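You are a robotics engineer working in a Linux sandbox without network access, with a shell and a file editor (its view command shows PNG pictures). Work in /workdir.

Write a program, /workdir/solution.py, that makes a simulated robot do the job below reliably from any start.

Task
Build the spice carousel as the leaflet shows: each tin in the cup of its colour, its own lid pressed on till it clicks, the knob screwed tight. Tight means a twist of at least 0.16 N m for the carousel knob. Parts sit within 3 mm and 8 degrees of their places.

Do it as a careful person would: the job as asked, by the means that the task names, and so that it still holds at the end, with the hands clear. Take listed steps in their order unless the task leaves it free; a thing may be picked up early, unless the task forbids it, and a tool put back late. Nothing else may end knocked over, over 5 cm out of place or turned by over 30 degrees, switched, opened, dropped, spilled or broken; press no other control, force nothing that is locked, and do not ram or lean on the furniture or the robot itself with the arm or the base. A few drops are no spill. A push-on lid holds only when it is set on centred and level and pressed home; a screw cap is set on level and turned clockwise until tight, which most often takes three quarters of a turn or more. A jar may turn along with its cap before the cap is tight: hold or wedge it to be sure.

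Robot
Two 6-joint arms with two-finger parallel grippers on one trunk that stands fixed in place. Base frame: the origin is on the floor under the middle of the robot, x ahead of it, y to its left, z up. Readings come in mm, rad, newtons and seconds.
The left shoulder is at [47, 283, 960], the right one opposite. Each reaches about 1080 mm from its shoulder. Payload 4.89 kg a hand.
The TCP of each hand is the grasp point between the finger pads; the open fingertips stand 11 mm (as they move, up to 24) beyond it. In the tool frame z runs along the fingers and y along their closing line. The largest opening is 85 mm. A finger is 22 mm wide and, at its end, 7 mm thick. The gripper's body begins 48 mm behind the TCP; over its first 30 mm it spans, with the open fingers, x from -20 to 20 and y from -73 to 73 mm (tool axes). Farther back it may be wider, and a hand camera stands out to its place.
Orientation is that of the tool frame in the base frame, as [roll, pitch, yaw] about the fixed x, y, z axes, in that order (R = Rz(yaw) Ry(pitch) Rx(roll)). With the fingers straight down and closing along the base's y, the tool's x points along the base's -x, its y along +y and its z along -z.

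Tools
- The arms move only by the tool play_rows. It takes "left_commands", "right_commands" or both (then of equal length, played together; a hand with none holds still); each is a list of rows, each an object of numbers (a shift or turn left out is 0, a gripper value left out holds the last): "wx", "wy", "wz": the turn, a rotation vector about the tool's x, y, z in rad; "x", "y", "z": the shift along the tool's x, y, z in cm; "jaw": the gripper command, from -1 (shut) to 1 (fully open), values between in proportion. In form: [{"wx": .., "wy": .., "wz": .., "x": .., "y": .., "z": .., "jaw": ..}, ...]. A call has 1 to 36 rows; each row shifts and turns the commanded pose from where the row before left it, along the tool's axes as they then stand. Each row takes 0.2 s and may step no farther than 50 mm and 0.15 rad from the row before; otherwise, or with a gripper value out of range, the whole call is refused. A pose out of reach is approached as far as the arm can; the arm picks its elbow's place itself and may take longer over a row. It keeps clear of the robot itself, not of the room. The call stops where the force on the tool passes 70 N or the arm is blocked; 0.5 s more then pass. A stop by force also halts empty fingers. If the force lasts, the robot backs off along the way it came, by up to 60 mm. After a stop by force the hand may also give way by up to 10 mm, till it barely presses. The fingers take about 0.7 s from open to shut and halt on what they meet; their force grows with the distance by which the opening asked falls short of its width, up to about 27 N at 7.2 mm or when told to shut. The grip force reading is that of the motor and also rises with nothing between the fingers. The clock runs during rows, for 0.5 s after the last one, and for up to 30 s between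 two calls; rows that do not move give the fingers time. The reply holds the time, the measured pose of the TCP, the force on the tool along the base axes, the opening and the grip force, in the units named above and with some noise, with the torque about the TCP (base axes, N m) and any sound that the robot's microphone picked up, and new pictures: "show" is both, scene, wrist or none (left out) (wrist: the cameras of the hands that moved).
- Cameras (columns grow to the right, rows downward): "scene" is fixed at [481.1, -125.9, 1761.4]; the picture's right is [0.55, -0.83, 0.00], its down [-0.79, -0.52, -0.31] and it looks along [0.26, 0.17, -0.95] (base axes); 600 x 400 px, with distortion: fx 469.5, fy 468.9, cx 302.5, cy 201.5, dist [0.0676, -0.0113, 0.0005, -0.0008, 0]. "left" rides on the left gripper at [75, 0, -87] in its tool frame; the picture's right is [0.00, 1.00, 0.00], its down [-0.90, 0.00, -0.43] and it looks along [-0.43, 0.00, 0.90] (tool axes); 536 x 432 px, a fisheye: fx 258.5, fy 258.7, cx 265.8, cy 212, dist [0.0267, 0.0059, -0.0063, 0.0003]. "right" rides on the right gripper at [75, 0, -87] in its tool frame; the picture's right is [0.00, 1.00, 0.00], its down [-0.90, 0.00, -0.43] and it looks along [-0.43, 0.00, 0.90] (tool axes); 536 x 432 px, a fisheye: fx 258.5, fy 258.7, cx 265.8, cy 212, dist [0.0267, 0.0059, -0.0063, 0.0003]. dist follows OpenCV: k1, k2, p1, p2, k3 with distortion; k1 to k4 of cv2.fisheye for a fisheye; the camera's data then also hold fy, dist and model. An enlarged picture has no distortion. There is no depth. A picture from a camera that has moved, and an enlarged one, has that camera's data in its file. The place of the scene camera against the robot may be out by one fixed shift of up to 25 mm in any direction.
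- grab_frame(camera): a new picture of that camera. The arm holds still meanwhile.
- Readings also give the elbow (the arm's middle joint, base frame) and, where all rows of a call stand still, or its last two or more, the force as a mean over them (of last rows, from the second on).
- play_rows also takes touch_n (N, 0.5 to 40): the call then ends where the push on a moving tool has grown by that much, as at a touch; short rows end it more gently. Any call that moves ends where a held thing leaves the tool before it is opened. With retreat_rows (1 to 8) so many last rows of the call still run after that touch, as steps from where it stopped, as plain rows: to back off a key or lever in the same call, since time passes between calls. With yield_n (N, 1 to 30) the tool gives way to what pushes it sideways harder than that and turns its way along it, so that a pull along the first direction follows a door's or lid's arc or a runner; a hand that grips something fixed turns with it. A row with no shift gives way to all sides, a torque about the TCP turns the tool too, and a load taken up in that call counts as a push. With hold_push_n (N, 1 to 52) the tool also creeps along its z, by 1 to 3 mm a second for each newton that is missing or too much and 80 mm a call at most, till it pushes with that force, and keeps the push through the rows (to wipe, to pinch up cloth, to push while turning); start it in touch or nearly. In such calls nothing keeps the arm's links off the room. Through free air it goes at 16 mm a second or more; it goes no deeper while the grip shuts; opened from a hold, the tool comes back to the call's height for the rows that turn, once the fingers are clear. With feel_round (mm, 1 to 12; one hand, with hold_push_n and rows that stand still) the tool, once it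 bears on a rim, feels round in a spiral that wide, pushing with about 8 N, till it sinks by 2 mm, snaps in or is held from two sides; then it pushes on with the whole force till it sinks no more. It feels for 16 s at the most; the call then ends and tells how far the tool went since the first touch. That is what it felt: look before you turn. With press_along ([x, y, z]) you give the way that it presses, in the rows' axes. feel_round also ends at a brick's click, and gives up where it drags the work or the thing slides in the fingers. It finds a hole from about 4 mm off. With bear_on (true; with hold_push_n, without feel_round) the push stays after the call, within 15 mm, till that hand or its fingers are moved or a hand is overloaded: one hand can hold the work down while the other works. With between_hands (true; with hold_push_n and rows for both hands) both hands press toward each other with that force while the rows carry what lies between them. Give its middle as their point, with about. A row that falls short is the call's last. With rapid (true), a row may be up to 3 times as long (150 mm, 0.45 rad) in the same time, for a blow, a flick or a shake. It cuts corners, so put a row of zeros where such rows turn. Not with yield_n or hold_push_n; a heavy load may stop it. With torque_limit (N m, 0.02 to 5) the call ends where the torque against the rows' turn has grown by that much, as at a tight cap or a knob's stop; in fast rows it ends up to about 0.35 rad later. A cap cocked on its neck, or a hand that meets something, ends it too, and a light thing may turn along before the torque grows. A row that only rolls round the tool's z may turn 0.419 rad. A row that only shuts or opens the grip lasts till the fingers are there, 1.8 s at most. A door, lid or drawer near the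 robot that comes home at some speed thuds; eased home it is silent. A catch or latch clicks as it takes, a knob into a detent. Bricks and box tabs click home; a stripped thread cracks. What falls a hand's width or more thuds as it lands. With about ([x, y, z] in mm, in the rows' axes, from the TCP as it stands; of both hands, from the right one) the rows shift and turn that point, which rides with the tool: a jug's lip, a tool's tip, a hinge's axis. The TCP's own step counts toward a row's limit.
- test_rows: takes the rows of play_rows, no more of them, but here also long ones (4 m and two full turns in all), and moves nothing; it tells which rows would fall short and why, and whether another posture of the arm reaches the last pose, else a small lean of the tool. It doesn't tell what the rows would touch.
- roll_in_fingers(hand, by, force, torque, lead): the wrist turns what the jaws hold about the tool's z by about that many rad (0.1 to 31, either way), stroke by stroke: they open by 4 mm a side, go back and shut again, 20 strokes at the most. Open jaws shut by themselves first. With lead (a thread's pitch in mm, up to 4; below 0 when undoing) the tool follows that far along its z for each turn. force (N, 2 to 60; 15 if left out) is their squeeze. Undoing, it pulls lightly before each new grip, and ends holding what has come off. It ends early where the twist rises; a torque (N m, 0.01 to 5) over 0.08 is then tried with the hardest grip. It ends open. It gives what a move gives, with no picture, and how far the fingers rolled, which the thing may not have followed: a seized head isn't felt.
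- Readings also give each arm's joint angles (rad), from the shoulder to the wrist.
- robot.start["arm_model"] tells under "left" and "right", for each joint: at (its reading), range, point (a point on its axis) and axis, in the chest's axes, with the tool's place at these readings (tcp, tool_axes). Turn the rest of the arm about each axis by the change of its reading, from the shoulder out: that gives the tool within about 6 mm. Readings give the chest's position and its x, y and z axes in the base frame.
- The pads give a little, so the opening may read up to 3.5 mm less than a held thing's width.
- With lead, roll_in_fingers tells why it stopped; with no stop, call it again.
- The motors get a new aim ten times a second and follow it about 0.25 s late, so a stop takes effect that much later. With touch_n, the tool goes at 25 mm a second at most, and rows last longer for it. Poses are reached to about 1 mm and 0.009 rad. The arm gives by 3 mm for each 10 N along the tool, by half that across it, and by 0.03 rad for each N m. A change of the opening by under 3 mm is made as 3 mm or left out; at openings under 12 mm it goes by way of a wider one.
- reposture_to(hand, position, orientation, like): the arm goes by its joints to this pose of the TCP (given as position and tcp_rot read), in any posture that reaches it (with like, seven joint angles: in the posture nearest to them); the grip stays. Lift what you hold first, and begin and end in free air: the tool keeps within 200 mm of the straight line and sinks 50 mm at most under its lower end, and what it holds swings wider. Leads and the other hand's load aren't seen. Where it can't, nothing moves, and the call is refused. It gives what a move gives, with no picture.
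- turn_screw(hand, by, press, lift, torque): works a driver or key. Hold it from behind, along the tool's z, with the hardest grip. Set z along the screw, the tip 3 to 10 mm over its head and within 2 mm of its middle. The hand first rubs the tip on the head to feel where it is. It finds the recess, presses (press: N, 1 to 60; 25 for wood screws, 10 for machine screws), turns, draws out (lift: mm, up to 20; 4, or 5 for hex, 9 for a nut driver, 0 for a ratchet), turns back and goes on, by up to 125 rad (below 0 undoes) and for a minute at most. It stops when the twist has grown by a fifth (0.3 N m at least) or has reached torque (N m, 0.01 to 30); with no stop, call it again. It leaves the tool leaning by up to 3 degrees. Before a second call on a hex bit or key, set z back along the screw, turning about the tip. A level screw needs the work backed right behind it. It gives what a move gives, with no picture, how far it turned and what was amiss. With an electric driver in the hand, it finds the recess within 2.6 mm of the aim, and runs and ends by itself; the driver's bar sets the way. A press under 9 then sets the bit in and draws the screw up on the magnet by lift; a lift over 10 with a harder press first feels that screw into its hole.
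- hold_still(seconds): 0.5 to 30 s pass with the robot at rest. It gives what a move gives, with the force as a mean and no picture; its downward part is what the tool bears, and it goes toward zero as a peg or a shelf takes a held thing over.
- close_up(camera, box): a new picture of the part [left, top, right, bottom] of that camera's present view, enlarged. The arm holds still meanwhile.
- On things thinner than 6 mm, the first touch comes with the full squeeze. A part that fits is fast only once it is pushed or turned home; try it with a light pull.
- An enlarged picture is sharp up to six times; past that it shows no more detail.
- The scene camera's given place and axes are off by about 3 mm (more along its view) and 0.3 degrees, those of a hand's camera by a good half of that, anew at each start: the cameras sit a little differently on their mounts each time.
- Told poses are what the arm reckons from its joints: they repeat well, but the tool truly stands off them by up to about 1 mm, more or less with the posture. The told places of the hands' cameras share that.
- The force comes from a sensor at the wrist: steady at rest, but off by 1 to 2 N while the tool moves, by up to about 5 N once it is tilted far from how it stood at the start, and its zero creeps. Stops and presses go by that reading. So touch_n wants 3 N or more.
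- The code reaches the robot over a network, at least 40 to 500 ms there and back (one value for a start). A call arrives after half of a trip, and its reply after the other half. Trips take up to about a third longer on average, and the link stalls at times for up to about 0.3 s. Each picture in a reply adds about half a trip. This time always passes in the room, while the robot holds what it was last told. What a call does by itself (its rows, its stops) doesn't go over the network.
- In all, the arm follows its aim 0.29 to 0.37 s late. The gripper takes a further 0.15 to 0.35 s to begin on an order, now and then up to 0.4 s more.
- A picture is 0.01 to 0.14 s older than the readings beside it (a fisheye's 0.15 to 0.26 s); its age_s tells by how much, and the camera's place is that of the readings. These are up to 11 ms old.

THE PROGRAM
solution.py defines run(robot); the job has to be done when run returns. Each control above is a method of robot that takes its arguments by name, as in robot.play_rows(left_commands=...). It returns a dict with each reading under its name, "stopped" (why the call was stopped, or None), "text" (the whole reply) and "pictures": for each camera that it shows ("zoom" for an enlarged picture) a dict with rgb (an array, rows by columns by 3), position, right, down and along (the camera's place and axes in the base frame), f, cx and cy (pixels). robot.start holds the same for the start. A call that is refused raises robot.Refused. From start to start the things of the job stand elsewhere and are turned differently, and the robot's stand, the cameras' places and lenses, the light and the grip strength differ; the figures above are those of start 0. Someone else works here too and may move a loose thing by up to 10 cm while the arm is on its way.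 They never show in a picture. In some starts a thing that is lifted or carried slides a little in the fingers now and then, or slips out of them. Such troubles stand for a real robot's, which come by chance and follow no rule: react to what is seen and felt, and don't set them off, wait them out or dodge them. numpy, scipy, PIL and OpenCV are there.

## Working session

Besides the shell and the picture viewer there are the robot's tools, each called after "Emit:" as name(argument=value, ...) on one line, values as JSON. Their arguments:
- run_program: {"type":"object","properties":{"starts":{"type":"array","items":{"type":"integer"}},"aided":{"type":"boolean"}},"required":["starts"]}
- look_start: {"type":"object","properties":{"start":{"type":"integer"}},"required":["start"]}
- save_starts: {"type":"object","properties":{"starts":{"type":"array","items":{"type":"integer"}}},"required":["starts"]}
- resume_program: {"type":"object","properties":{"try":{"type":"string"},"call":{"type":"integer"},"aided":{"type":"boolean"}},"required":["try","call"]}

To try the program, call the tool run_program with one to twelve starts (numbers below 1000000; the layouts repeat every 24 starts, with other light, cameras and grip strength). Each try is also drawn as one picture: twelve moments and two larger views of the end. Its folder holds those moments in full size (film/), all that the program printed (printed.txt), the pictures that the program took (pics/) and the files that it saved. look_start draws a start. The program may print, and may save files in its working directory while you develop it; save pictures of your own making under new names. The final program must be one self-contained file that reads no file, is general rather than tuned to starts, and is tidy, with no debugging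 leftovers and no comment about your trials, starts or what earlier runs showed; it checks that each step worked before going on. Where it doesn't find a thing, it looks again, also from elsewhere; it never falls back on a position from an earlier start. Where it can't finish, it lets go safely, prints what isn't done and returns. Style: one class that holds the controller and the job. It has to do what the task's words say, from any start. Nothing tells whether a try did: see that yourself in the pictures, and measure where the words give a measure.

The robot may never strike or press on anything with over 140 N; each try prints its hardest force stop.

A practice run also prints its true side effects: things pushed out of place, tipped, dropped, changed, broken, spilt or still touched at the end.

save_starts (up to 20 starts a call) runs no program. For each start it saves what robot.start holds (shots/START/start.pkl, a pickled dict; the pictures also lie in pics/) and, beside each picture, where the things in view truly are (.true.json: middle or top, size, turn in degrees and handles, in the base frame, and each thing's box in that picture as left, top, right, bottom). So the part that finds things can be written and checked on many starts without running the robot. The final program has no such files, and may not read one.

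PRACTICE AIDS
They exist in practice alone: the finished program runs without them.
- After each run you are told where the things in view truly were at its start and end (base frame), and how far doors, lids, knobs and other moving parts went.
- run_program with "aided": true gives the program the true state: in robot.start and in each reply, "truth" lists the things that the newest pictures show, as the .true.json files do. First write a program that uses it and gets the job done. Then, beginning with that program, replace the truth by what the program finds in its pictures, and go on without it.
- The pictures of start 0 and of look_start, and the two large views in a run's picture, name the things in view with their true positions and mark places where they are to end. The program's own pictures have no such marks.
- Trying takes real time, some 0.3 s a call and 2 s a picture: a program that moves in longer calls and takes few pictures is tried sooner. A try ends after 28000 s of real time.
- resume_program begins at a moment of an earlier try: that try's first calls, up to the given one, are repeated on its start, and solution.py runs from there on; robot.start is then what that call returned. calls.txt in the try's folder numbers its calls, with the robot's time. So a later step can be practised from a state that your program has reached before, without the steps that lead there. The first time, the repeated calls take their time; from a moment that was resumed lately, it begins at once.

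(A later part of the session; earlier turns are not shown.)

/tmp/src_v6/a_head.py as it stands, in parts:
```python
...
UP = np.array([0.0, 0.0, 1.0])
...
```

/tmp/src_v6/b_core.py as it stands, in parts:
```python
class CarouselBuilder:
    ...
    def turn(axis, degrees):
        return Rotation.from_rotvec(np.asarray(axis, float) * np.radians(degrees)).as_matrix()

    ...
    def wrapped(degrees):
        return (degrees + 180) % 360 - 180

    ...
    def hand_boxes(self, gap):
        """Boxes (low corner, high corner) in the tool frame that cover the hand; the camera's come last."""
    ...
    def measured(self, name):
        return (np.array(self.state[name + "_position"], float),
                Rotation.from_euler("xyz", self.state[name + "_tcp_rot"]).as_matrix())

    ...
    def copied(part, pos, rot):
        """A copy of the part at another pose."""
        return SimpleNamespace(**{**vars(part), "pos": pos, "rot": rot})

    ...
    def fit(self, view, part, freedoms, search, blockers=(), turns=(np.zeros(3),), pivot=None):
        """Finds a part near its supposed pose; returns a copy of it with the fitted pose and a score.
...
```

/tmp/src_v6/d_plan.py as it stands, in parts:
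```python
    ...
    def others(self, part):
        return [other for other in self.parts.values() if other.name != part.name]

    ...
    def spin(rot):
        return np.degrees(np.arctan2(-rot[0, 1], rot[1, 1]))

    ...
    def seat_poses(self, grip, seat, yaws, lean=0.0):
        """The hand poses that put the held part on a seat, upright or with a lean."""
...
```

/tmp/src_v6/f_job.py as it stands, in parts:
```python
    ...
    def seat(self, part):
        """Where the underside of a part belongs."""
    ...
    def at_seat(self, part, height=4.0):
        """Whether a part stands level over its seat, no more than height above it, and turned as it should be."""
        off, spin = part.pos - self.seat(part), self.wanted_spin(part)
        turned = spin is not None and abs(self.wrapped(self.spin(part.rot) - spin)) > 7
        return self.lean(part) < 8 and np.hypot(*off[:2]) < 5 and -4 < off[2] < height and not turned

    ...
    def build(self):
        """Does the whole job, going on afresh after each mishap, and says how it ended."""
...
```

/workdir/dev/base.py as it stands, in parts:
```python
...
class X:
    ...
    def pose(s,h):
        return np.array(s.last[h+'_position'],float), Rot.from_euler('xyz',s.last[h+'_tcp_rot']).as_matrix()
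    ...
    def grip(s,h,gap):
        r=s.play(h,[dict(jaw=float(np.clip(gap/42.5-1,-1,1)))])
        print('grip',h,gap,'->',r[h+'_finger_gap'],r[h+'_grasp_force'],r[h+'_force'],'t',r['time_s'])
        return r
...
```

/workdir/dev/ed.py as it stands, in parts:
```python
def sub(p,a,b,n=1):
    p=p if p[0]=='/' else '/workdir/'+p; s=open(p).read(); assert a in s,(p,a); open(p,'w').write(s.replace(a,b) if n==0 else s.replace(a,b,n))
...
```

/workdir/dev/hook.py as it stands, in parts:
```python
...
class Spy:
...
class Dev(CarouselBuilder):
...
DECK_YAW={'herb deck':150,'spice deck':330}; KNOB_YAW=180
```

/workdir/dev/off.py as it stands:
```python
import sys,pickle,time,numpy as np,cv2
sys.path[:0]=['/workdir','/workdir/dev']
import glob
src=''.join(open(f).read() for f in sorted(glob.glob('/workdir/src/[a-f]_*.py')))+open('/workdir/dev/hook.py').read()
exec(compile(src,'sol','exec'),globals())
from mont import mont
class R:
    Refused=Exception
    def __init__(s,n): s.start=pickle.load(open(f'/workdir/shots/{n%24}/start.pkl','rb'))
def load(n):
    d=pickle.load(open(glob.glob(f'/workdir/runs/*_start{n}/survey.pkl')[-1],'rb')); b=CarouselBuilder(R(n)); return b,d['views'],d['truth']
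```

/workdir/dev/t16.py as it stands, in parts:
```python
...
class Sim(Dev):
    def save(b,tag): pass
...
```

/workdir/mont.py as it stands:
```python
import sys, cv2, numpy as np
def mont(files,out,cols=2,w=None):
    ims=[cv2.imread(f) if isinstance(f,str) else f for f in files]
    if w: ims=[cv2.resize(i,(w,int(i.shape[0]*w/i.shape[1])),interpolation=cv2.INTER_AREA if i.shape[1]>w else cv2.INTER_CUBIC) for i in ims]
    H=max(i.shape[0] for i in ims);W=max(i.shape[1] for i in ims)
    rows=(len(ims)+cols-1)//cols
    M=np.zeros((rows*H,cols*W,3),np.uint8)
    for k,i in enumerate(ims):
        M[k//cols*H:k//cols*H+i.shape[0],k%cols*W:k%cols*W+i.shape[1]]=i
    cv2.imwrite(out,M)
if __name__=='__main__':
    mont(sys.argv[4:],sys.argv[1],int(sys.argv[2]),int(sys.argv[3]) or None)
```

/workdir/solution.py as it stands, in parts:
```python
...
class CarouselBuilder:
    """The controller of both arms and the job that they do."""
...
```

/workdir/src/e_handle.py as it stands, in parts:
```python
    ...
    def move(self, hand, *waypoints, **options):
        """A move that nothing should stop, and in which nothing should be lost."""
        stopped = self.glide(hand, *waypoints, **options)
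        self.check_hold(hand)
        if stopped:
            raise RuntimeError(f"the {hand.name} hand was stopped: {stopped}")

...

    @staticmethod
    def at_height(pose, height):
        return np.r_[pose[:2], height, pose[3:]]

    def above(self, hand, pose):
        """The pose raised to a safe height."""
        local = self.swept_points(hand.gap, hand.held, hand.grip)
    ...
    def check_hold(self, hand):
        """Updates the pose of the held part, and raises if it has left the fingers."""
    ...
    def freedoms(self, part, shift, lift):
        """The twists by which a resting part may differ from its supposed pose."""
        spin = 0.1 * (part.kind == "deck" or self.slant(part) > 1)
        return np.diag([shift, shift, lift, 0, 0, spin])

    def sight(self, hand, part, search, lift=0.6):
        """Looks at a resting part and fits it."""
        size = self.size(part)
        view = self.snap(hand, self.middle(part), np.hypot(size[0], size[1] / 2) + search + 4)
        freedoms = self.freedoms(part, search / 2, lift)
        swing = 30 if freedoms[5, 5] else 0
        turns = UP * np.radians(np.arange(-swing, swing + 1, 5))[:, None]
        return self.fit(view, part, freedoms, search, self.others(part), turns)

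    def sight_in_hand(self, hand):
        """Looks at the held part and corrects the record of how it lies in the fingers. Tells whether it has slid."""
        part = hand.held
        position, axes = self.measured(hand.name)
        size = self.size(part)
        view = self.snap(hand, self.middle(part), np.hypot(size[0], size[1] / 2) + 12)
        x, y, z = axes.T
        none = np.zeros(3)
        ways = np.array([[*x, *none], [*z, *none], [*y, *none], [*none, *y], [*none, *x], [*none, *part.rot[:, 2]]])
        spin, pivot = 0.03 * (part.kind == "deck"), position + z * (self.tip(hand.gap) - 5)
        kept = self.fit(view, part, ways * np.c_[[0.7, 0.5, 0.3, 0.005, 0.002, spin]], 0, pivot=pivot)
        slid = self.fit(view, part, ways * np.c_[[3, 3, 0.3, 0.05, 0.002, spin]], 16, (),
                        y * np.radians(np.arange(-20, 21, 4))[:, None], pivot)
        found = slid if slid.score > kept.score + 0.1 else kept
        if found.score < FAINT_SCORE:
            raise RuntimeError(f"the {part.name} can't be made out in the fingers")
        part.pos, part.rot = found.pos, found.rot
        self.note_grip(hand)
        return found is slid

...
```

View /workdir/pics/m1.png

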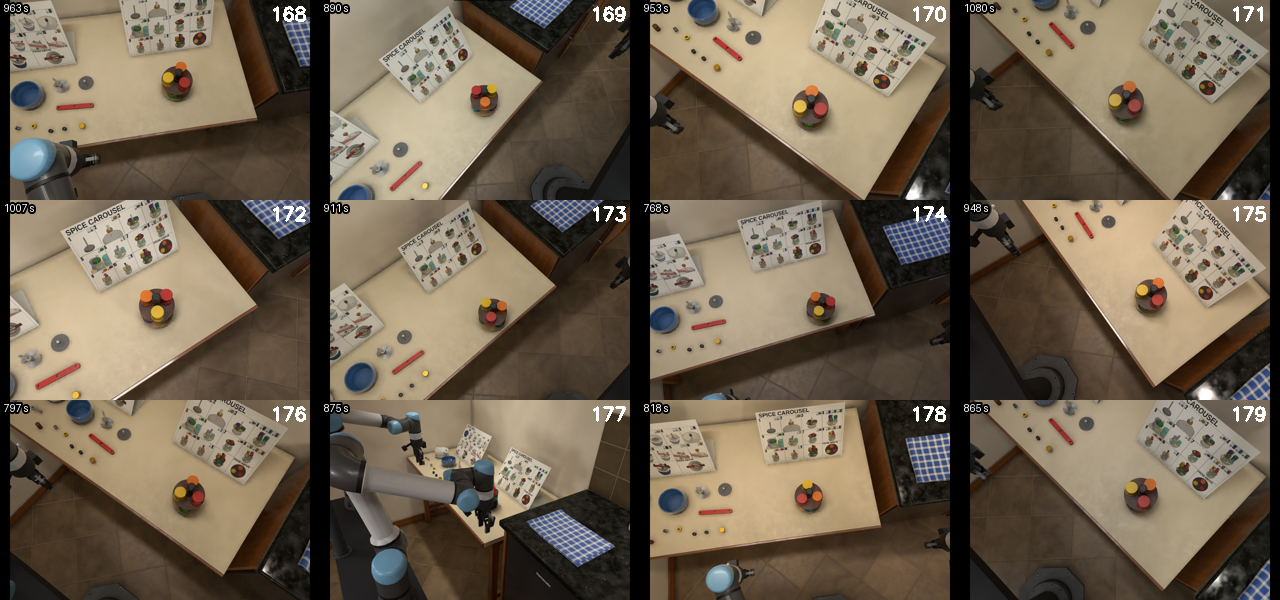

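```bash
cd /workdir/runs && for d in 022_start51 023_start74 024_start96 022_start58; do echo "=== $d"; awk '/== ck spice_deck/{f=1} /== ck red_tin/{f=0} f' $d/log.txt | grep -v '^  plan.*None' | cut -c1-210 | tail -22; done
```

```text
=== 022_start51
  plan spice deck ('left', [917, 306, 785, -20, 0], [788, 129, 892, 0, 0], 1.3) 0.1
  #201 399.8 play l n=1  p=[470.1, 399.8, 1025.8] F=[0.1, -0.3, 0.2] T=[0.05, 0.04, 0.02] gap=50.2  | 
  #202 405.4 play r n=24  p=[467.9, -398.9, 1058.2] F=[0.5, 0.0, 0.9] T=[0.0, 0.09, -0.01] gap=35.7  | 
  #203 410.1 play l n=19  p=[916.5, 305.5, 829.9] F=[0.3, -0.5, 0.4] T=[0.06, 0.07, 0.02] gap=50.2  | 
  fit 204 spice deck d=[0.6 0.2 0.7] rot=[0.  0.  1.1] sc=1.10 n=833 mid=[917.6 306.2 755.6] true=[918.0, 307.0, 755.0] tilt=0
  #205 411.6 play l n=2  p=[917.5, 306.2, 829.9] F=[0.0, -0.4, 0.3] T=[0.05, 0.02, 0.03] gap=50.2  | 
  #206 414.6 play l n=11 {'touch_n': 7.0} p=[917.5, 306.2, 784.8] F=[0.6, -0.3, 0.5] T=[0.04, 0.1, 0.03] gap=50.2  | 
  #207 416.9 play l n=1  p=[917.4, 306.2, 784.9] F=[0.1, -0.5, 0.3] T=[0.11, -0.03, 0.03] gap=25.1  | 
  #208 418.3 play l n=3  p=[917.5, 306.2, 796.8] F=[0.3, -0.5, -1.0] T=[0.07, 0.05, 0.0] gap=25.1  | 
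  #209 421.1 play l n=10  p=[788.0, 229.5, 955.1] F=[0.6, 0.2, -1.0] T=[-0.02, 0.08, 0.01] gap=25.1  | 
  fit 210 herb deck d=[-0.6 -0.9  0.2] rot=[ 0.   0.  -0.3] sc=0.64 n=356 mid=[787.5 127.7 782.1] true=[787.0, 128.0, 782.0] tilt=0
  fit 211 spice deck (held) d=[-0.5  0.1 -0.2] rot=[-0.  -0.  -0.8] sc=0.69 n=611 mid=[787.7 229.5 924.9] true=[788.0, 230.0, 921.0] tilt=0
  fit 211 spice deck (held) d=[-0.4 -0.1 -3.8] rot=[-0.  -0.1 -0.5] sc=0.86 n=632 mid=[787.7 229.4 921.3] true=[788.0, 230.0, 921.0] tilt=0
  #212 424.3 play l n=6  p=[787.3, 127.7, 947.7] F=[0.3, 0.2, -0.6] T=[-0.03, 0.07, 0.02] gap=25.1  | 
  fit 213 spice deck (held) d=[-0.2 -0.   0.2] rot=[ 0.   0.  -0.1] sc=0.84 n=632 mid=[786.8 127.6 914.1] true=[787.0, 128.0, 914.0] tilt=0
  fit 213 spice deck (held) d=[-0.2 -0.   0.1] rot=[ 0.  -0.  -0.2] sc=0.84 n=634 mid=[786.8 127.6 914.1] true=[787.0, 128.0, 914.0] tilt=0
  #214 426.6 play l n=4  p=[788.1, 128.3, 947.7] F=[-0.2, -0.7, -1.3] T=[0.11, -0.01, 0.02] gap=25.1  | 
  #215 429.5 play l n=11 {'touch_n': 7.0} p=[788.1, 128.1, 899.6] F=[0.1, -0.9, -0.7] T=[0.08, 0.07, 0.02] gap=25.1  | 
  #216 431.5 play l n=6 {'touch_n': 5.0} p=[788.0, 128.2, 896.2] F=[0.1, -0.2, 0.8] T=[0.01, 0.04, 0.03] gap=25.1 stopped in row 6 (left hand): TOUCH | 
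  #217 433.1 play l n=1  p=[788.0, 128.2, 896.1] F=[0.2, -0.2, 0.4] T=[0.02, 0.05, 0.02] gap=41.4  | 
  #218 434.6 play l n=3  p=[788.3, 128.0, 932.4] F=[-0.2, -0.6, -1.1] T=[0.09, -0.02, -0.01] gap=41.4  | 
  fit 219 spice deck d=[0.1 0.2 0.3] rot=[ 0.  0. -0.] sc=0.85 n=810 mid=[787.6 127.9 862.2] true=[788.0, 128.0, 862.0] tilt=0
=== 023_start74
>> DROP
  #506 1184.4 play l n=8  p=[796.9, 107.5, 947.3] F=[-1.1, -0.1, 0.9] T=[0.02, -0.15, 0.03] gap=84.7  | 
!! MISHAP RuntimeError: the spice deck slipped out of the fingers
== ck mishap506 call 506
  #507 1185.6 play l n=2  p=[797.0, 107.6, 951.4] F=[-1.0, -0.3, -0.1] T=[0.04, -0.14, 0.01] gap=84.7  | 
  #508 1187.5 play r n=1  p=[469.5, -399.0, 1004.0] F=[-0.3, -0.6, 0.9] T=[0.1, -0.06, 0.04] gap=85.1  | 
  #509 1191.9 play l n=18  p=[468.9, 398.7, 1010.0] F=[-0.9, -0.5, 0.3] T=[0.08, -0.12, 0.01] gap=84.7  | 
  #510 1196.0 play r n=16  p=[700.2, -98.9, 1069.0] F=[-0.5, -1.0, 0.8] T=[0.16, -0.1, 0.04] gap=85.1  | 
  #512 1198.5 play r n=7  p=[800.2, -225.2, 1069.2] F=[-0.3, -0.7, 0.5] T=[0.08, -0.04, 0.07] gap=85.1  | 
  #514 1201.2 play r n=7  p=[700.0, -349.0, 1069.3] F=[-0.3, -0.2, 1.0] T=[0.04, -0.05, 0.04] gap=85.1  | 
  #516 1204.5 play r n=11  p=[469.4, -399.5, 1003.9] F=[-0.6, -1.1, 1.1] T=[0.16, -0.1, 0.05] gap=85.1  | 
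  #517 1209.4 play l n=20  p=[800.1, 25.1, 1069.6] F=[-0.9, -0.1, 0.2] T=[0.01, -0.1, 0.01] gap=84.7  | 
  #519 1212.0 play l n=7  p=[700.6, 150.1, 1069.6] F=[-0.4, -0.5, 0.3] T=[0.06, -0.06, 0.01] gap=84.7  | 
  #521 1214.5 play l n=7  p=[799.9, 275.2, 1070.1] F=[-1.1, -0.6, 0.6] T=[0.08, -0.14, 0.02] gap=84.7  | 
  #523 1217.0 play l n=7  p=[699.6, 399.4, 1069.4] F=[-0.8, -0.8, 0.6] T=[0.11, -0.11, 0.01] gap=84.7  | 
  #525 1219.6 play l n=7  p=[799.3, 524.8, 1070.2] F=[-1.0, -0.1, -0.1] T=[0.03, -0.15, 0.02] gap=84.7  | 
  #527 1246.2 play l n=19  p=[788.7, 103.5, 970.1] F=[-0.6, -0.6, 0.3] T=[0.07, -0.12, 0.02] gap=84.7  | 
  #529 1249.7 play l n=12  p=[755.1, 91.7, 970.8] F=[-0.7, 0.0, 0.7] T=[0.01, -0.11, 0.03] gap=84.7  | 
  #531 1253.2 play l n=12  p=[755.6, 56.4, 970.3] F=[-1.4, -0.3, 0.2] T=[0.06, -0.16, 0.0] gap=84.7  | 
  fallen 532 spice deck sc=1.03 cpu=7 places=1/3 mid=[793. 109. 863.] lean=0 true=[794.0, 110.0, 862.0] tilt=0
  survey 532 table=740.4 cpu=18 missing=[] spice deck:1.03/2/0v0
== ck spice_deck call 532
=== 024_start96
  plan spice deck ('left', [868, 237, 784, 0, 0], [775, 31, 891, -50, 0], 1.6) 0.1
  #431 974.0 play l n=1  p=[469.8, 400.1, 1053.1] F=[1.7, -0.3, 0.0] T=[0.02, 0.24, 0.02] gap=50.0  | 
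  #432 979.0 play r n=21  p=[470.4, -400.8, 988.6] F=[-0.4, 0.1, 0.1] T=[0.03, -0.06, 0.0] gap=35.6  | 
  #433 983.4 play l n=18  p=[867.9, 237.4, 830.7] F=[1.9, 0.2, 0.8] T=[-0.04, 0.27, 0.03] gap=50.0  | 
  fit 434 spice deck d=[-0.8  0.8  0.4] rot=[ 0.   0.  -0.4] sc=1.08 n=885 mid=[867.2 237.8 755. ] true=[867.0, 238.0, 755.0] tilt=0
  #435 985.1 play l n=2  p=[866.7, 237.5, 830.8] F=[2.2, -0.2, 0.8] T=[-0.01, 0.32, 0.03] gap=50.0  | 
  #436 988.1 play l n=11 {'touch_n': 7.0} p=[867.3, 237.4, 784.5] F=[1.4, 0.0, 0.4] T=[0.0, 0.21, 0.03] gap=50.0  | 
  #437 990.3 play l n=1  p=[867.3, 237.4, 784.5] F=[1.4, 0.4, 1.1] T=[0.06, 0.22, 0.04] gap=25.6  | 
  #438 992.9 play l n=9  p=[867.3, 237.3, 855.0] F=[1.8, -0.3, -0.8] T=[0.02, 0.25, 0.01] gap=25.6  | 
  #439 997.5 play l n=19  p=[697.9, -33.7, 954.4] F=[1.9, 0.7, -0.5] T=[-0.14, 0.29, 0.03] gap=25.6  | 
  fit 440 herb deck d=[ 0.4 -0.9  0.2] rot=[ 0.   0.  -0.3] sc=0.71 n=329 mid=[775.3  30.5 781.8] true=[775.0, 32.0, 782.0] tilt=0
  fit 441 spice deck (held) d=[ 0.3 -0.2  0.3] rot=[ 0.  -0.  -0.1] sc=0.97 n=666 mid=[698.2 -33.9 924.8] true=[698.0, -33.0, 925.0] tilt=0
  fit 441 spice deck (held) d=[ 0.3 -0.2  0.4] rot=[-0. -0. -0.] sc=0.98 n=664 mid=[698.2 -34.  924.9] true=[698.0, -33.0, 925.0] tilt=0
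  #442 1000.8 play l n=6  p=[775.0, 31.1, 943.8] F=[1.9, -0.4, 0.2] T=[0.03, 0.28, 0.03] gap=25.6  | 
  fit 443 spice deck (held) d=[ 0.  -0.3 -0.1] rot=[-0. -0.  0.] sc=1.03 n=665 mid=[775.3  30.7 914.1] true=[775.0, 32.0, 914.0] tilt=0
  fit 443 spice deck (held) d=[ 0.  -0.3 -0.1] rot=[-0.1 -0.1  0. ] sc=1.03 n=663 mid=[775.3  30.7 914.1] true=[775.0, 32.0, 914.0] tilt=0
  #444 1003.0 play l n=4  p=[775.0, 31.1, 943.7] F=[1.8, -0.1, 0.0] T=[0.0, 0.27, 0.03] gap=25.6  | 
  #445 1006.0 play l n=11 {'touch_n': 7.0} p=[775.3, 31.0, 895.5] F=[0.8, 0.7, -0.4] T=[-0.05, 0.19, 0.03] gap=25.6  | 
  #446 1008.1 play l n=6 {'touch_n': 5.0} p=[775.3, 31.0, 891.5] F=[1.3, 0.1, 1.1] T=[-0.03, 0.21, 0.03] gap=25.2 stopped in row 6 (left hand): TOUCH | 
  #447 1009.7 play l n=1  p=[775.3, 31.0, 891.5] F=[1.5, 0.1, 0.7] T=[-0.04, 0.22, 0.04] gap=41.6  | 
  #448 1011.1 play l n=3  p=[775.0, 31.0, 932.0] F=[1.6, 0.2, 0.0] T=[-0.05, 0.24, 0.0] gap=41.6  | 
  fit 449 spice deck d=[-1.   1.4  0.1] rot=[ 0.   0.  -3.3] sc=1.04 n=834 mid=[774.3  31.8 861.7] true=[774.0, 33.0, 862.0] tilt=0
=== 022_start58
  plan spice deck ('left', [890, 271, 784, 30, 0], [788, 63, 891, -70, 0], 2.5) 0.2
  #173 327.4 play l n=1  p=[469.9, 399.0, 1040.8] F=[1.5, -0.1, 0.5] T=[0.02, 0.22, 0.0] gap=49.6  | 
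  #174 332.8 play r n=22  p=[471.9, -401.0, 989.4] F=[0.6, 0.2, 0.5] T=[-0.02, 0.09, 0.0] gap=35.3  | 
  #175 337.2 play l n=18  p=[890.1, 270.3, 830.4] F=[1.6, 0.4, -0.1] T=[-0.07, 0.25, -0.01] gap=50.1  | 
  fit 176 spice deck d=[0.7 0.7 0.4] rot=[0.  0.  1.4] sc=1.07 n=918 mid=[890.7 271.7 754.4] true=[891.0, 273.0, 755.0] tilt=0
  #177 338.7 play l n=2  p=[890.2, 271.9, 830.3] F=[1.1, 0.3, -0.1] T=[-0.05, 0.17, 0.0] gap=50.1  | 
  #178 341.7 play l n=11 {'touch_n': 7.0} p=[890.9, 271.5, 784.1] F=[0.7, 0.4, -0.1] T=[-0.05, 0.12, 0.01] gap=49.6  | 
  #179 343.8 play l n=1  p=[890.9, 271.5, 784.2] F=[0.3, -0.1, -0.5] T=[0.01, 0.08, 0.01] gap=26.0  | 
  #180 345.1 play l n=3  p=[890.7, 271.5, 795.8] F=[1.1, 0.3, -1.6] T=[-0.05, 0.18, 0.0] gap=26.0  | 
  #181 351.1 play l n=26  p=[693.0, 29.0, 954.9] F=[1.2, 0.9, -1.4] T=[-0.12, 0.2, -0.01] gap=26.0  | 
  fit 182 herb deck d=[-0.8 -1.   0.1] rot=[ 0.   0.  -0.1] sc=0.69 n=338 mid=[786.8  61.9 781.1] true=[787.0, 63.0, 782.0] tilt=0
  fit 183 spice deck (held) d=[ 0.4 -0.2  0.3] rot=[ 0.  -0.  -0.1] sc=1.02 n=674 mid=[693.5  28.7 925. ] true=[694.0, 29.0, 926.0] tilt=0
  fit 183 spice deck (held) d=[ 0.4 -0.2  0.3] rot=[-0.  -0.  -0.1] sc=1.02 n=674 mid=[693.5  28.7 925. ] true=[694.0, 29.0, 926.0] tilt=0
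  #184 354.1 play l n=6  p=[786.3, 63.2, 943.3] F=[0.9, 0.5, -0.5] T=[-0.07, 0.14, 0.0] gap=26.0  | 
  fit 185 spice deck (held) d=[ 0.2 -0.4  0.2] rot=[ 0.  -0.  -0.1] sc=1.01 n=674 mid=[786.8  62.5 913.6] true=[787.0, 63.0, 914.0] tilt=0
  fit 185 spice deck (held) d=[ 0.2 -0.4  0.3] rot=[ 0.  0. -0.] sc=1.01 n=674 mid=[786.8  62.5 913.7] true=[787.0, 63.0, 914.0] tilt=0
  #186 356.2 play l n=4  p=[786.3, 63.1, 943.4] F=[0.9, 0.5, -0.6] T=[-0.07, 0.15, 0.0] gap=26.0  | 
  #187 359.2 play l n=11 {'touch_n': 7.0} p=[785.8, 62.4, 894.7] F=[1.1, -0.1, -1.2] T=[0.0, 0.19, 0.02] gap=26.0  | 
  #188 361.1 play l n=6 {'touch_n': 5.0} p=[785.8, 62.3, 891.1] F=[1.1, 0.3, 1.6] T=[-0.04, 0.16, 0.0] gap=26.0 stopped in row 6 (left hand): TOUCH | 
  #189 362.5 play l n=1  p=[785.9, 62.3, 891.0] F=[1.0, 0.5, 1.0] T=[-0.07, 0.15, 0.0] gap=42.0  | 
  #190 363.9 play l n=3  p=[786.0, 62.3, 930.6] F=[1.3, 0.3, -1.4] T=[-0.05, 0.21, 0.0] gap=42.0  | 
  fit 191 spice deck d=[-0.1  0.1  0.3] rot=[0. 0. 0.] sc=1.04 n=906 mid=[786.7  61.9 861.3] true=[786.0, 63.0, 862.0] tilt=0
```

```bash
cd /workdir/dev && cat > /tmp/yaws2.py <<'E'
import sys; sys.path.insert(0,'/workdir/dev')
from off import *
import os
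w=CarouselBuilder.wrapped; sp=CarouselBuilder.spin
for d in sorted(glob.glob('/workdir/runs/02[1-4]_*')):
    out=''
    for k in ('red_tin','orange_tin','yellow_tin','red_lid','orange_lid','knob'):
        if not os.path.exists(f'{d}/ck_{k}.pkl'): continue
        s,n,T=pickle.load(open(f'{d}/ck_{k}.pkl','rb'))
        if 'herb deck' not in T: break
        out+=f" {w(T['spice deck']['yaw']-T['herb deck']['yaw']):3.0f}|{w(sp(s['kit']['spice deck'].rot)-180-sp(s['kit']['herb deck'].rot)):4.1f}"
    if out: print(d[-12:],out)
E
python3 /tmp/yaws2.py; grep -n "yaw\b" /workdir/runs/022_start51/solution.py | sed -n 1,40p | grep -i -n "wanted\|yaw = "
```

```text
/021_start48    0| 0.3   1|-0.3
/021_start49    0| 0.1   0| 0.5   0| 0.6   0| 0.4   0| 0.4   1| 0.4
/021_start50    0| 0.2   0|-0.2   0|-0.3  -1|-0.6  -1|-0.6   0|-0.6
/021_start56    0|-0.4   0|-0.8   0|-0.3   0| 0.0   1| 0.0   2| 0.0
/022_start51   -3|-0.3  -3|-2.6  -3|-2.8  -3|-2.9  -2|-2.9  -3|-2.9
/022_start52    1| 0.2   1|-0.0   1| 0.5   1| 0.5   2| 0.5   2| 0.5
/022_start53    0| 0.0   0| 0.5   1| 0.5   0| 0.3   1| 0.3   3| 0.3
/022_start55    0|-0.1   0|-0.1   0|-0.0   0| 0.1   0| 0.1   1| 0.1
/022_start58    0|-0.0   0|-0.0   0|-0.1   0| 0.1   1| 0.1   2| 0.1
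/022_start59    0|-0.2   0|-0.2   0|-0.2   0|-0.0   0|-0.0   1|-0.0
/023_start74   -2|-1.4  -3|-2.8  -3|-2.8
/023_start76    1| 0.5   1| 0.3   1| 0.3   0| 0.3
024_start100    0|-0.1   0|-0.7  -1|-1.0  -1|-0.9  -1|-0.9  -1|-0.9
/024_start96   -3|-3.5  -3|-2.3  -3|-1.7  -2|-2.0  -1|-2.3   0| 1.2
/024_start97    0| 1.4   0| 1.4   0| 1.4   0| 1.4   0| 1.4
/024_start98    0| 0.3   0|-0.1   0|-0.0  -1|-1.1   0|-1.1   1|-0.1
/024_start99    0|-0.3   0|-0.3   0|-0.3  -1|-0.4   1|-0.4
6:199:        yaw = np.degrees(np.arctan2(-axes[0, 1], axes[1, 1]))
15:1141:                yaw = hand.pose[3] + (self.wanted_spin(part) - self.spin(part.rot) + 180) % 360 - 180
```

```bash
cd /workdir/dev && cat > /tmp/spin.py <<'E'
import sys; sys.path.insert(0,'/workdir/dev')
from off import *
import os,json; os.chdir('/tmp')
class L:
    Refused=Exception; n=0
    def log(s,*a): pass
w=CarouselBuilder.wrapped
res={5:[],2.5:[],2:[]}; rng=np.random.default_rng(0)
for d in sorted(glob.glob('/workdir/runs/02[124]_*')):
  for ck,name in (('red_tin','spice deck'),('purple_tin','herb deck')):
    if not os.path.exists(f'{d}/ck_{ck}.pkl'): continue
    b=Dev.load(L(),f'{d}/ck_{ck}.pkl'); b.quiet=1; T=b.robot.truth; h=b.active; pos,ax=b.measured(h.name)
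    if name not in T: continue
    J=[(np.linalg.norm(np.array(json.load(open(f))['position'])-pos-ax@h.camera_at),f) for f in glob.glob(d+'/pics/*_zoom.json')]
    e,f=min(J)
    if e>1: continue
    j=json.load(open(f)); looks=np.array([j[q] for q in('right','down','along')])
    v=SimpleNamespace(rgb=cv2.imread(f[:-4]+'png')[...,::-1].copy(),f=j['f'],centre=np.array([j['cx'],j['cy']]),slopes={},origin=j['position']+ax@h.camera_shift,axes=looks@ax@h.camera_turn.T@ax.T,tool=(pos,ax),boxes=b.hand_boxes(h.gap)[:-3])
    p=b.kit[name]; true=T[name]['yaw']+DECK_YAW[name]; out=d[-10:]+' '+name
    for step in res:
        E=[]; t=time.process_time()
        for off in (0,1,2,3,4):
            q=b.copied(p,p.pos+np.r_[rng.normal(0,.8,2),0],b.turn(UP,true+off))
            r=b.fit(v,q,b.freedoms(q,2.5,1.5),5,b.others(q),UP*np.radians(np.arange(-30,31,step))[:,None]); E.append(w(b.spin(r.rot)-true))
        res[step]+=E; out+=f'  [{step}] {np.round(E,1)} {(time.process_time()-t)/5:.1f}s'
    print(out,flush=True)
for k,E in res.items(): print(k,np.std(E).round(2),np.abs(E).max().round(1),(np.abs(E)>1.2).mean())
E
OMP_NUM_THREADS=1 python3 /tmp/spin.py 2>&1 | tail -32
```

```text
21_start48 spice deck  [5] [0.4 0.4 0.4 2.7 0.4] 0.3s  [2.5] [0.4 0.4 0.4 0.4 0.4] 0.5s  [2] [0.4 0.4 0.4 0.4 0.4] 0.6s
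21_start49 spice deck  [5] [-0.2 -0.2  1.8 -0.2 -0.2] 0.3s  [2.5] [-0.2 -0.2 -0.2 -0.2 -0.2] 0.5s  [2] [-0.2 -0.2 -0.2 -0.2 -0.2] 0.6s
21_start49 herb deck  [5] [-0.1 -0.1  2.1 -0.1 -0.1] 0.3s  [2.5] [-0.1 -0.1 -0.1 -0.1 -0.1] 0.4s  [2] [-0.1 -0.1 -0.1 -0.1 -0.1] 0.5s
21_start50 spice deck  [5] [0.3 0.3 0.3 2.8 0.3] 0.3s  [2.5] [0.3 0.3 0.3 0.3 0.3] 0.5s  [2] [0.3 0.3 0.3 0.3 0.3] 0.6s
21_start50 herb deck  [5] [ 0.3  0.3  0.3 -1.9  0.3] 0.3s  [2.5] [0.3 0.3 0.3 0.3 0.3] 0.5s  [2] [0.3 0.3 0.3 0.3 0.3] 0.5s
21_start56 spice deck  [5] [-0.3 -0.3  2.1 -0.4 -0.3] 0.3s  [2.5] [-0.3 -0.3 -0.3 -0.3 -0.3] 0.5s  [2] [-0.3 -0.3 -0.3 -0.3 -0.3] 0.6s
21_start56 herb deck  [5] [ 0.3  0.3  0.3 -1.   0.3] 0.2s  [2.5] [0.3 0.3 0.3 0.3 0.3] 0.4s  [2] [0.3 0.3 0.3 0.3 0.3] 0.5s
22_start51 spice deck  [5] [0.  0.  0.1 2.5 0. ] 0.3s  [2.5] [0. 0. 0. 0. 0.] 0.5s  [2] [0. 0. 0. 0. 0.] 0.6s
22_start52 spice deck  [5] [-0.3 -0.3  2.  -0.3 -0.3] 0.3s  [2.5] [-0.3 -0.3 -0.3 -0.3 -0.3] 0.4s  [2] [-0.3 -0.3 -0.3 -0.3 -0.3] 0.6s
22_start52 herb deck  [5] [-0.1 -0.1  0.1 -0.1 -0.1] 0.3s  [2.5] [-0.1 -0.1 -0.1 -0.1 -0.1] 0.4s  [2] [-0.1 -0.1 -0.1 -0.1 -0.1] 0.5s
22_start53 herb deck  [5] [-0.4 -0.4  1.8 -0.4 -0.4] 0.3s  [2.5] [-0.4 -0.4 -0.4 -0.4 -0.4] 0.5s  [2] [-0.4 -0.4 -0.4 -0.4 -0.4] 0.5s
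22_start55 spice deck  [5] [-0.3 -0.2  2.1 -0.3 -0.3] 0.3s  [2.5] [-0.3 -0.3 -0.3 -0.3 -0.3] 0.5s  [2] [-0.3 -0.3 -0.3 -0.3 -0.3] 0.6s
22_start55 herb deck  [5] [ 0.   0.   0.3 -2.   0. ] 0.3s  [2.5] [0. 0. 0. 0. 0.] 0.4s  [2] [0. 0. 0. 0. 0.] 0.5s
22_start58 spice deck  [5] [ 0.1  0.1  0.2 -1.3  0.1] 0.3s  [2.5] [0.1 0.1 0.1 0.1 0.1] 0.5s  [2] [0.1 0.1 0.1 0.1 0.1] 0.6s
22_start58 herb deck  [5] [-0.3 -0.3  2.  -0.3 -0.3] 0.3s  [2.5] [-0.3 -0.3 -0.3 -0.3 -0.3] 0.4s  [2] [-0.3 -0.3 -0.3 -0.3 -0.3] 0.5s
22_start59 spice deck  [5] [0.1 0.1 0.2 2.5 0.1] 0.3s  [2.5] [0.1 0.1 0.1 0.1 0.1] 0.5s  [2] [0.1 0.1 0.1 0.1 0.1] 0.6s
22_start59 herb deck  [5] [ 0.1  0.1  0.1 -0.3  0.1] 0.2s  [2.5] [0.1 0.1 0.1 0.1 0.1] 0.4s  [2] [0.1 0.1 0.1 0.1 0.1] 0.4s
4_start100 spice deck  [5] [-0.3 -0.3  2.  -0.3 -0.3] 0.3s  [2.5] [-0.3 -0.3 -0.3 -0.3 -0.3] 0.5s  [2] [-0.3 -0.3 -0.3 -0.3 -0.3] 0.5s
24_start96 spice deck  [5] [-0.6 -0.6  1.8 -0.6 -0.6] 0.3s  [2.5] [-0.6 -0.6 -0.6 -0.6 -0.6] 0.4s  [2] [-0.6 -0.6 -0.6 -0.6 -0.6] 0.5s
24_start96 herb deck  [5] [-30. -29. -28. -27. -26.] 0.1s  [2.5] [-30. -29. -28. -27. -26.] 0.1s  [2] [-30. -29. -28. -27. -26.] 0.1s
24_start97 spice deck  [5] [-0.1  1.   6.9  2.9 -1.1] 0.1s  [2.5] [ 8.   3.5 -0.6  0.5  4. ] 0.1s  [2] [12.8 -1.1  8.1  2.8  4. ] 0.2s
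24_start97 herb deck  [5] [-30. -29. -28. -27. -26.] 0.1s  [2.5] [-30. -29. -28. -27. -26.] 0.1s  [2] [-30. -29. -28. -27. -26.] 0.1s
24_start98 spice deck  [5] [0.3 0.3 0.4 2.8 0.3] 0.3s  [2.5] [0.3 0.3 0.3 0.3 0.3] 0.4s  [2] [0.3 0.3 0.3 0.3 0.3] 0.6s
24_start98 herb deck  [5] [-30. -29. -28. -27. -26.] 0.1s  [2.5] [-30. -29. -28. -27. -26.] 0.1s  [2] [-30. -29. -28. -27. -26.] 0.1s
5 9.43 30.0 0.2833333333333333
2.5 9.35 30.0 0.15
2 9.46 30.0 0.15833333333333333
```

```bash
cd /workdir/dev && python3 - <<'E'
from ed import sub
sub('src/e_handle.py','''    def sight(self, hand, part, search, lift=0.6):''','''    @staticmethod
    def trial_turns(axis, most, step):
        """Rotation vectors about an axis, of up to so many degrees either way."""
        return axis * np.radians(np.arange(-most, most + 1, step))[:, None]

    def sight(self, hand, part, search, lift=0.6):''',1)
sub('src/e_handle.py','''        swing = 30 if freedoms[5, 5] else 0
        turns = UP * np.radians(np.arange(-swing, swing + 1, 5))[:, None]
''','''        turns = self.trial_turns(UP, 30 if freedoms[5, 5] else 0, 2.5)
''',1)
sub('src/e_handle.py','''        kept = self.fit(view, part, ways * np.c_[[0.7, 0.5, 0.3, 0.005, 0.002, spin]], 0, pivot=pivot)
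        slid = self.fit(view, part, ways * np.c_[[3, 3, 0.3, 0.05, 0.002, spin]], 16, (),
                        y * np.radians(np.arange(-20, 21, 4))[:, None], pivot)
''','''        kept = self.fit(view, part, ways * np.c_[[0.7, 0.5, 0.3, 0.005, 0.002, spin]], 0, (),
                        self.trial_turns(part.rot[:, 2], 10 if spin else 0, 2), pivot)
        slid = self.fit(view, part, ways * np.c_[[3, 3, 0.3, 0.05, 0.002, spin]], 16, (),
                        self.trial_turns(y, 20, 4), pivot)
''',1)
sub('src/f_job.py','''abs(self.wrapped(self.spin(part.rot) - spin)) > 7''','''abs(self.wrapped(self.spin(part.rot) - spin)) > 4''',1)
E
cat > r20.py <<'E'
class Test(Dev):
    wrong=1
    def take(b,part,planner):
        plan=super().take(part,planner); h=plan.hand
        if part.kind=='deck':
            e={'herb deck':5,'spice deck':-7}[part.name]; b.robot.log('>> record error',e)
            h.grip=(h.grip[0],h.grip[1]@b.turn(UP,e)); b.check_hold(h)
        return plan
    def bring(b,part,*a):
        hand,goal=super().bring(part,*a)
        if part.name=='spice deck' and b.wrong:
            b.wrong=0; b.robot.log('>> placed 6 wrong')
            goal=b.seat_poses(hand.grip,b.seat(part),[goal[3]+6])[0]; b.move(hand,b.at_height(goal,hand.pose[2]))
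        return hand,goal
    def steps_left(b):
        return [s for s in super().steps_left() if s[1].name not in ('orange tin','yellow tin','red lid','orange lid','knob')]
def run(robot):
    import traceback
    b=Test(Spy(robot))
    try: b.build(); b.save('end')
    except Exception as e:
        print('CRASH',repr(e)); b.robot.log(traceback.format_exc())
E
cd /workdir && ./build.sh dev/r20.py
```

```text
(no output)
```

Emit:
run_program(starts=[51,172], aided=true)

```text
start 51: the program ran to its end; ended at 553 s after 272 calls; force stops 0; side effects: none; picture: runs/036_start51/film.png
truly, at the start (base frame, mm): carousel foot middle [903.0, 93.0, 816.0], turned -91.0 degrees; thrust washer middle [718.0, -51.0, 744.0], turned -44.0 degrees; spacer tube middle [694.0, -94.0, 765.0], turned -139.0 degrees; herb deck middle [930.0, -113.0, 755.0], turned -76.0 degrees; thyme tin middle [703.0, 221.0, 764.0], turned -63.0 degrees; sage tin middle [770.0, -180.0, 766.0], turned -99.0 degrees; basil tin middle [777.0, 17.0, 766.0], turned 13.0 degrees; spice deck middle [918.0, 307.0, 755.0], turned -61.0 degrees; chili tin middle [716.0, 61.0, 764.0], turned -35.0 degrees; annatto tin middle [750.0, 342.0, 764.0], turned 37.0 degrees; mustard tin middle [799.0, -87.0, 766.0], turned -76.0 degrees; green tin lid middle [670.0, 140.0, 746.0], turned 89.0 degrees; red tin lid middle [698.0, 434.0, 746.0], turned -41.0 degrees; orange tin lid middle [796.0, 243.0, 746.0], turned -130.0 degrees; carousel knob middle [697.0, -154.0, 754.0], turned 47.0 degrees; thumb nut middle [736.0, 560.0, 751.0], turned -91.0 degrees
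truly, at the end (base frame, mm): carousel foot middle [786.0, 128.0, 816.0], turned -91.0 degrees; thrust washer middle [786.0, 129.0, 762.0], turned -74.0 degrees; spacer tube middle [786.0, 129.0, 822.0], turned -135.0 degrees; herb deck middle [786.0, 129.0, 782.0], turned -44.0 degrees; thyme tin middle [758.0, 99.0, 797.0], turned -61.0 degrees; sage tin middle [827.0, 118.0, 799.0], turned 22.0 degrees; basil tin middle [775.0, 168.0, 799.0], turned 15.0 degrees; spice deck middle [786.0, 128.0, 862.0], turned -43.0 degrees; chili tin middle [799.0, 87.0, 876.0], turned -95.0 degrees; annatto tin middle [750.0, 342.0, 764.0], turned 37.0 degrees; mustard tin middle [799.0, -87.0, 766.0], turned -76.0 degrees; green tin lid middle [758.0, 99.0, 819.0], turned 119.0 degrees; red tin lid middle [698.0, 434.0, 746.0], turned -41.0 degrees; orange tin lid middle [796.0, 243.0, 746.0], turned -130.0 degrees; carousel knob middle [697.0, -154.0, 754.0], turned 47.0 degrees; thumb nut middle [736.0, 560.0, 751.0], turned -91.0 degrees
Mishap at the step with the spice deck: the spice deck does not sit in its place.
The carousel is built.

start 172: the program ran to its end; ended at 564 s after 273 calls; force stops 0; side effects: none; picture: runs/036_start172/film.png
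truly, at the start (base frame, mm): carousel foot middle [848.0, -13.0, 816.0], turned -93.0 degrees; thrust washer middle [743.0, -92.0, 744.0], turned -33.0 degrees; spacer tube middle [719.0, 14.0, 765.0], turned -75.0 degrees; herb deck middle [895.0, -219.0, 755.0], turned -76.0 degrees; thyme tin middle [699.0, 226.0, 764.0], turned -3.0 degrees; sage tin middle [793.0, -330.0, 766.0], turned 18.0 degrees; basil tin middle [679.0, -27.0, 766.0], turned -124.0 degrees; spice deck middle [898.0, 184.0, 755.0], turned -60.0 degrees; chili tin middle [770.0, -154.0, 764.0], turned 45.0 degrees; annatto tin middle [836.0, 329.0, 764.0], turned 142.0 degrees; mustard tin middle [715.0, -251.0, 766.0], turned -97.0 degrees; green tin lid middle [625.0, 39.0, 746.0], turned 176.0 degrees; red tin lid middle [707.0, 92.0, 746.0], turned -125.0 degrees; orange tin lid middle [656.0, 150.0, 746.0], turned -48.0 degrees; carousel knob middle [635.0, -294.0, 754.0], turned -121.0 degrees; thumb nut middle [700.0, 454.0, 751.0], turned -91.0 degrees
truly, at the end (base frame, mm): carousel foot middle [805.0, 32.0, 816.0], turned -93.0 degrees; thrust washer middle [804.0, 32.0, 762.0], turned -4.0 degrees; spacer tube middle [805.0, 31.0, 822.0], turned -75.0 degrees; herb deck middle [805.0, 32.0, 782.0], turned -35.0 degrees; thyme tin middle [782.0, -2.0, 797.0], turned -22.0 degrees; sage tin middle [847.0, 29.0, 799.0], turned 79.0 degrees; basil tin middle [787.0, 71.0, 799.0], turned -133.0 degrees; spice deck middle [805.0, 32.0, 863.0], turned -36.0 degrees; chili tin middle [822.0, -6.0, 875.0], turned 47.0 degrees; annatto tin middle [836.0, 329.0, 764.0], turned 142.0 degrees; mustard tin middle [715.0, -251.0, 766.0], turned -97.0 degrees; green tin lid middle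 [782.0, -2.0, 819.0], turned 176.0 degrees; red tin lid middle [707.0, 92.0, 746.0], turned -125.0 degrees; orange tin lid middle [656.0, 150.0, 746.0], turned -48.0 degrees; carousel knob middle [635.0, -294.0, 754.0], turned -121.0 degrees; thumb nut middle [700.0, 454.0, 751.0], turned -91.0 degrees
Mishap at the step with the spice deck: the spice deck does not sit in its place.
The carousel is built.
```

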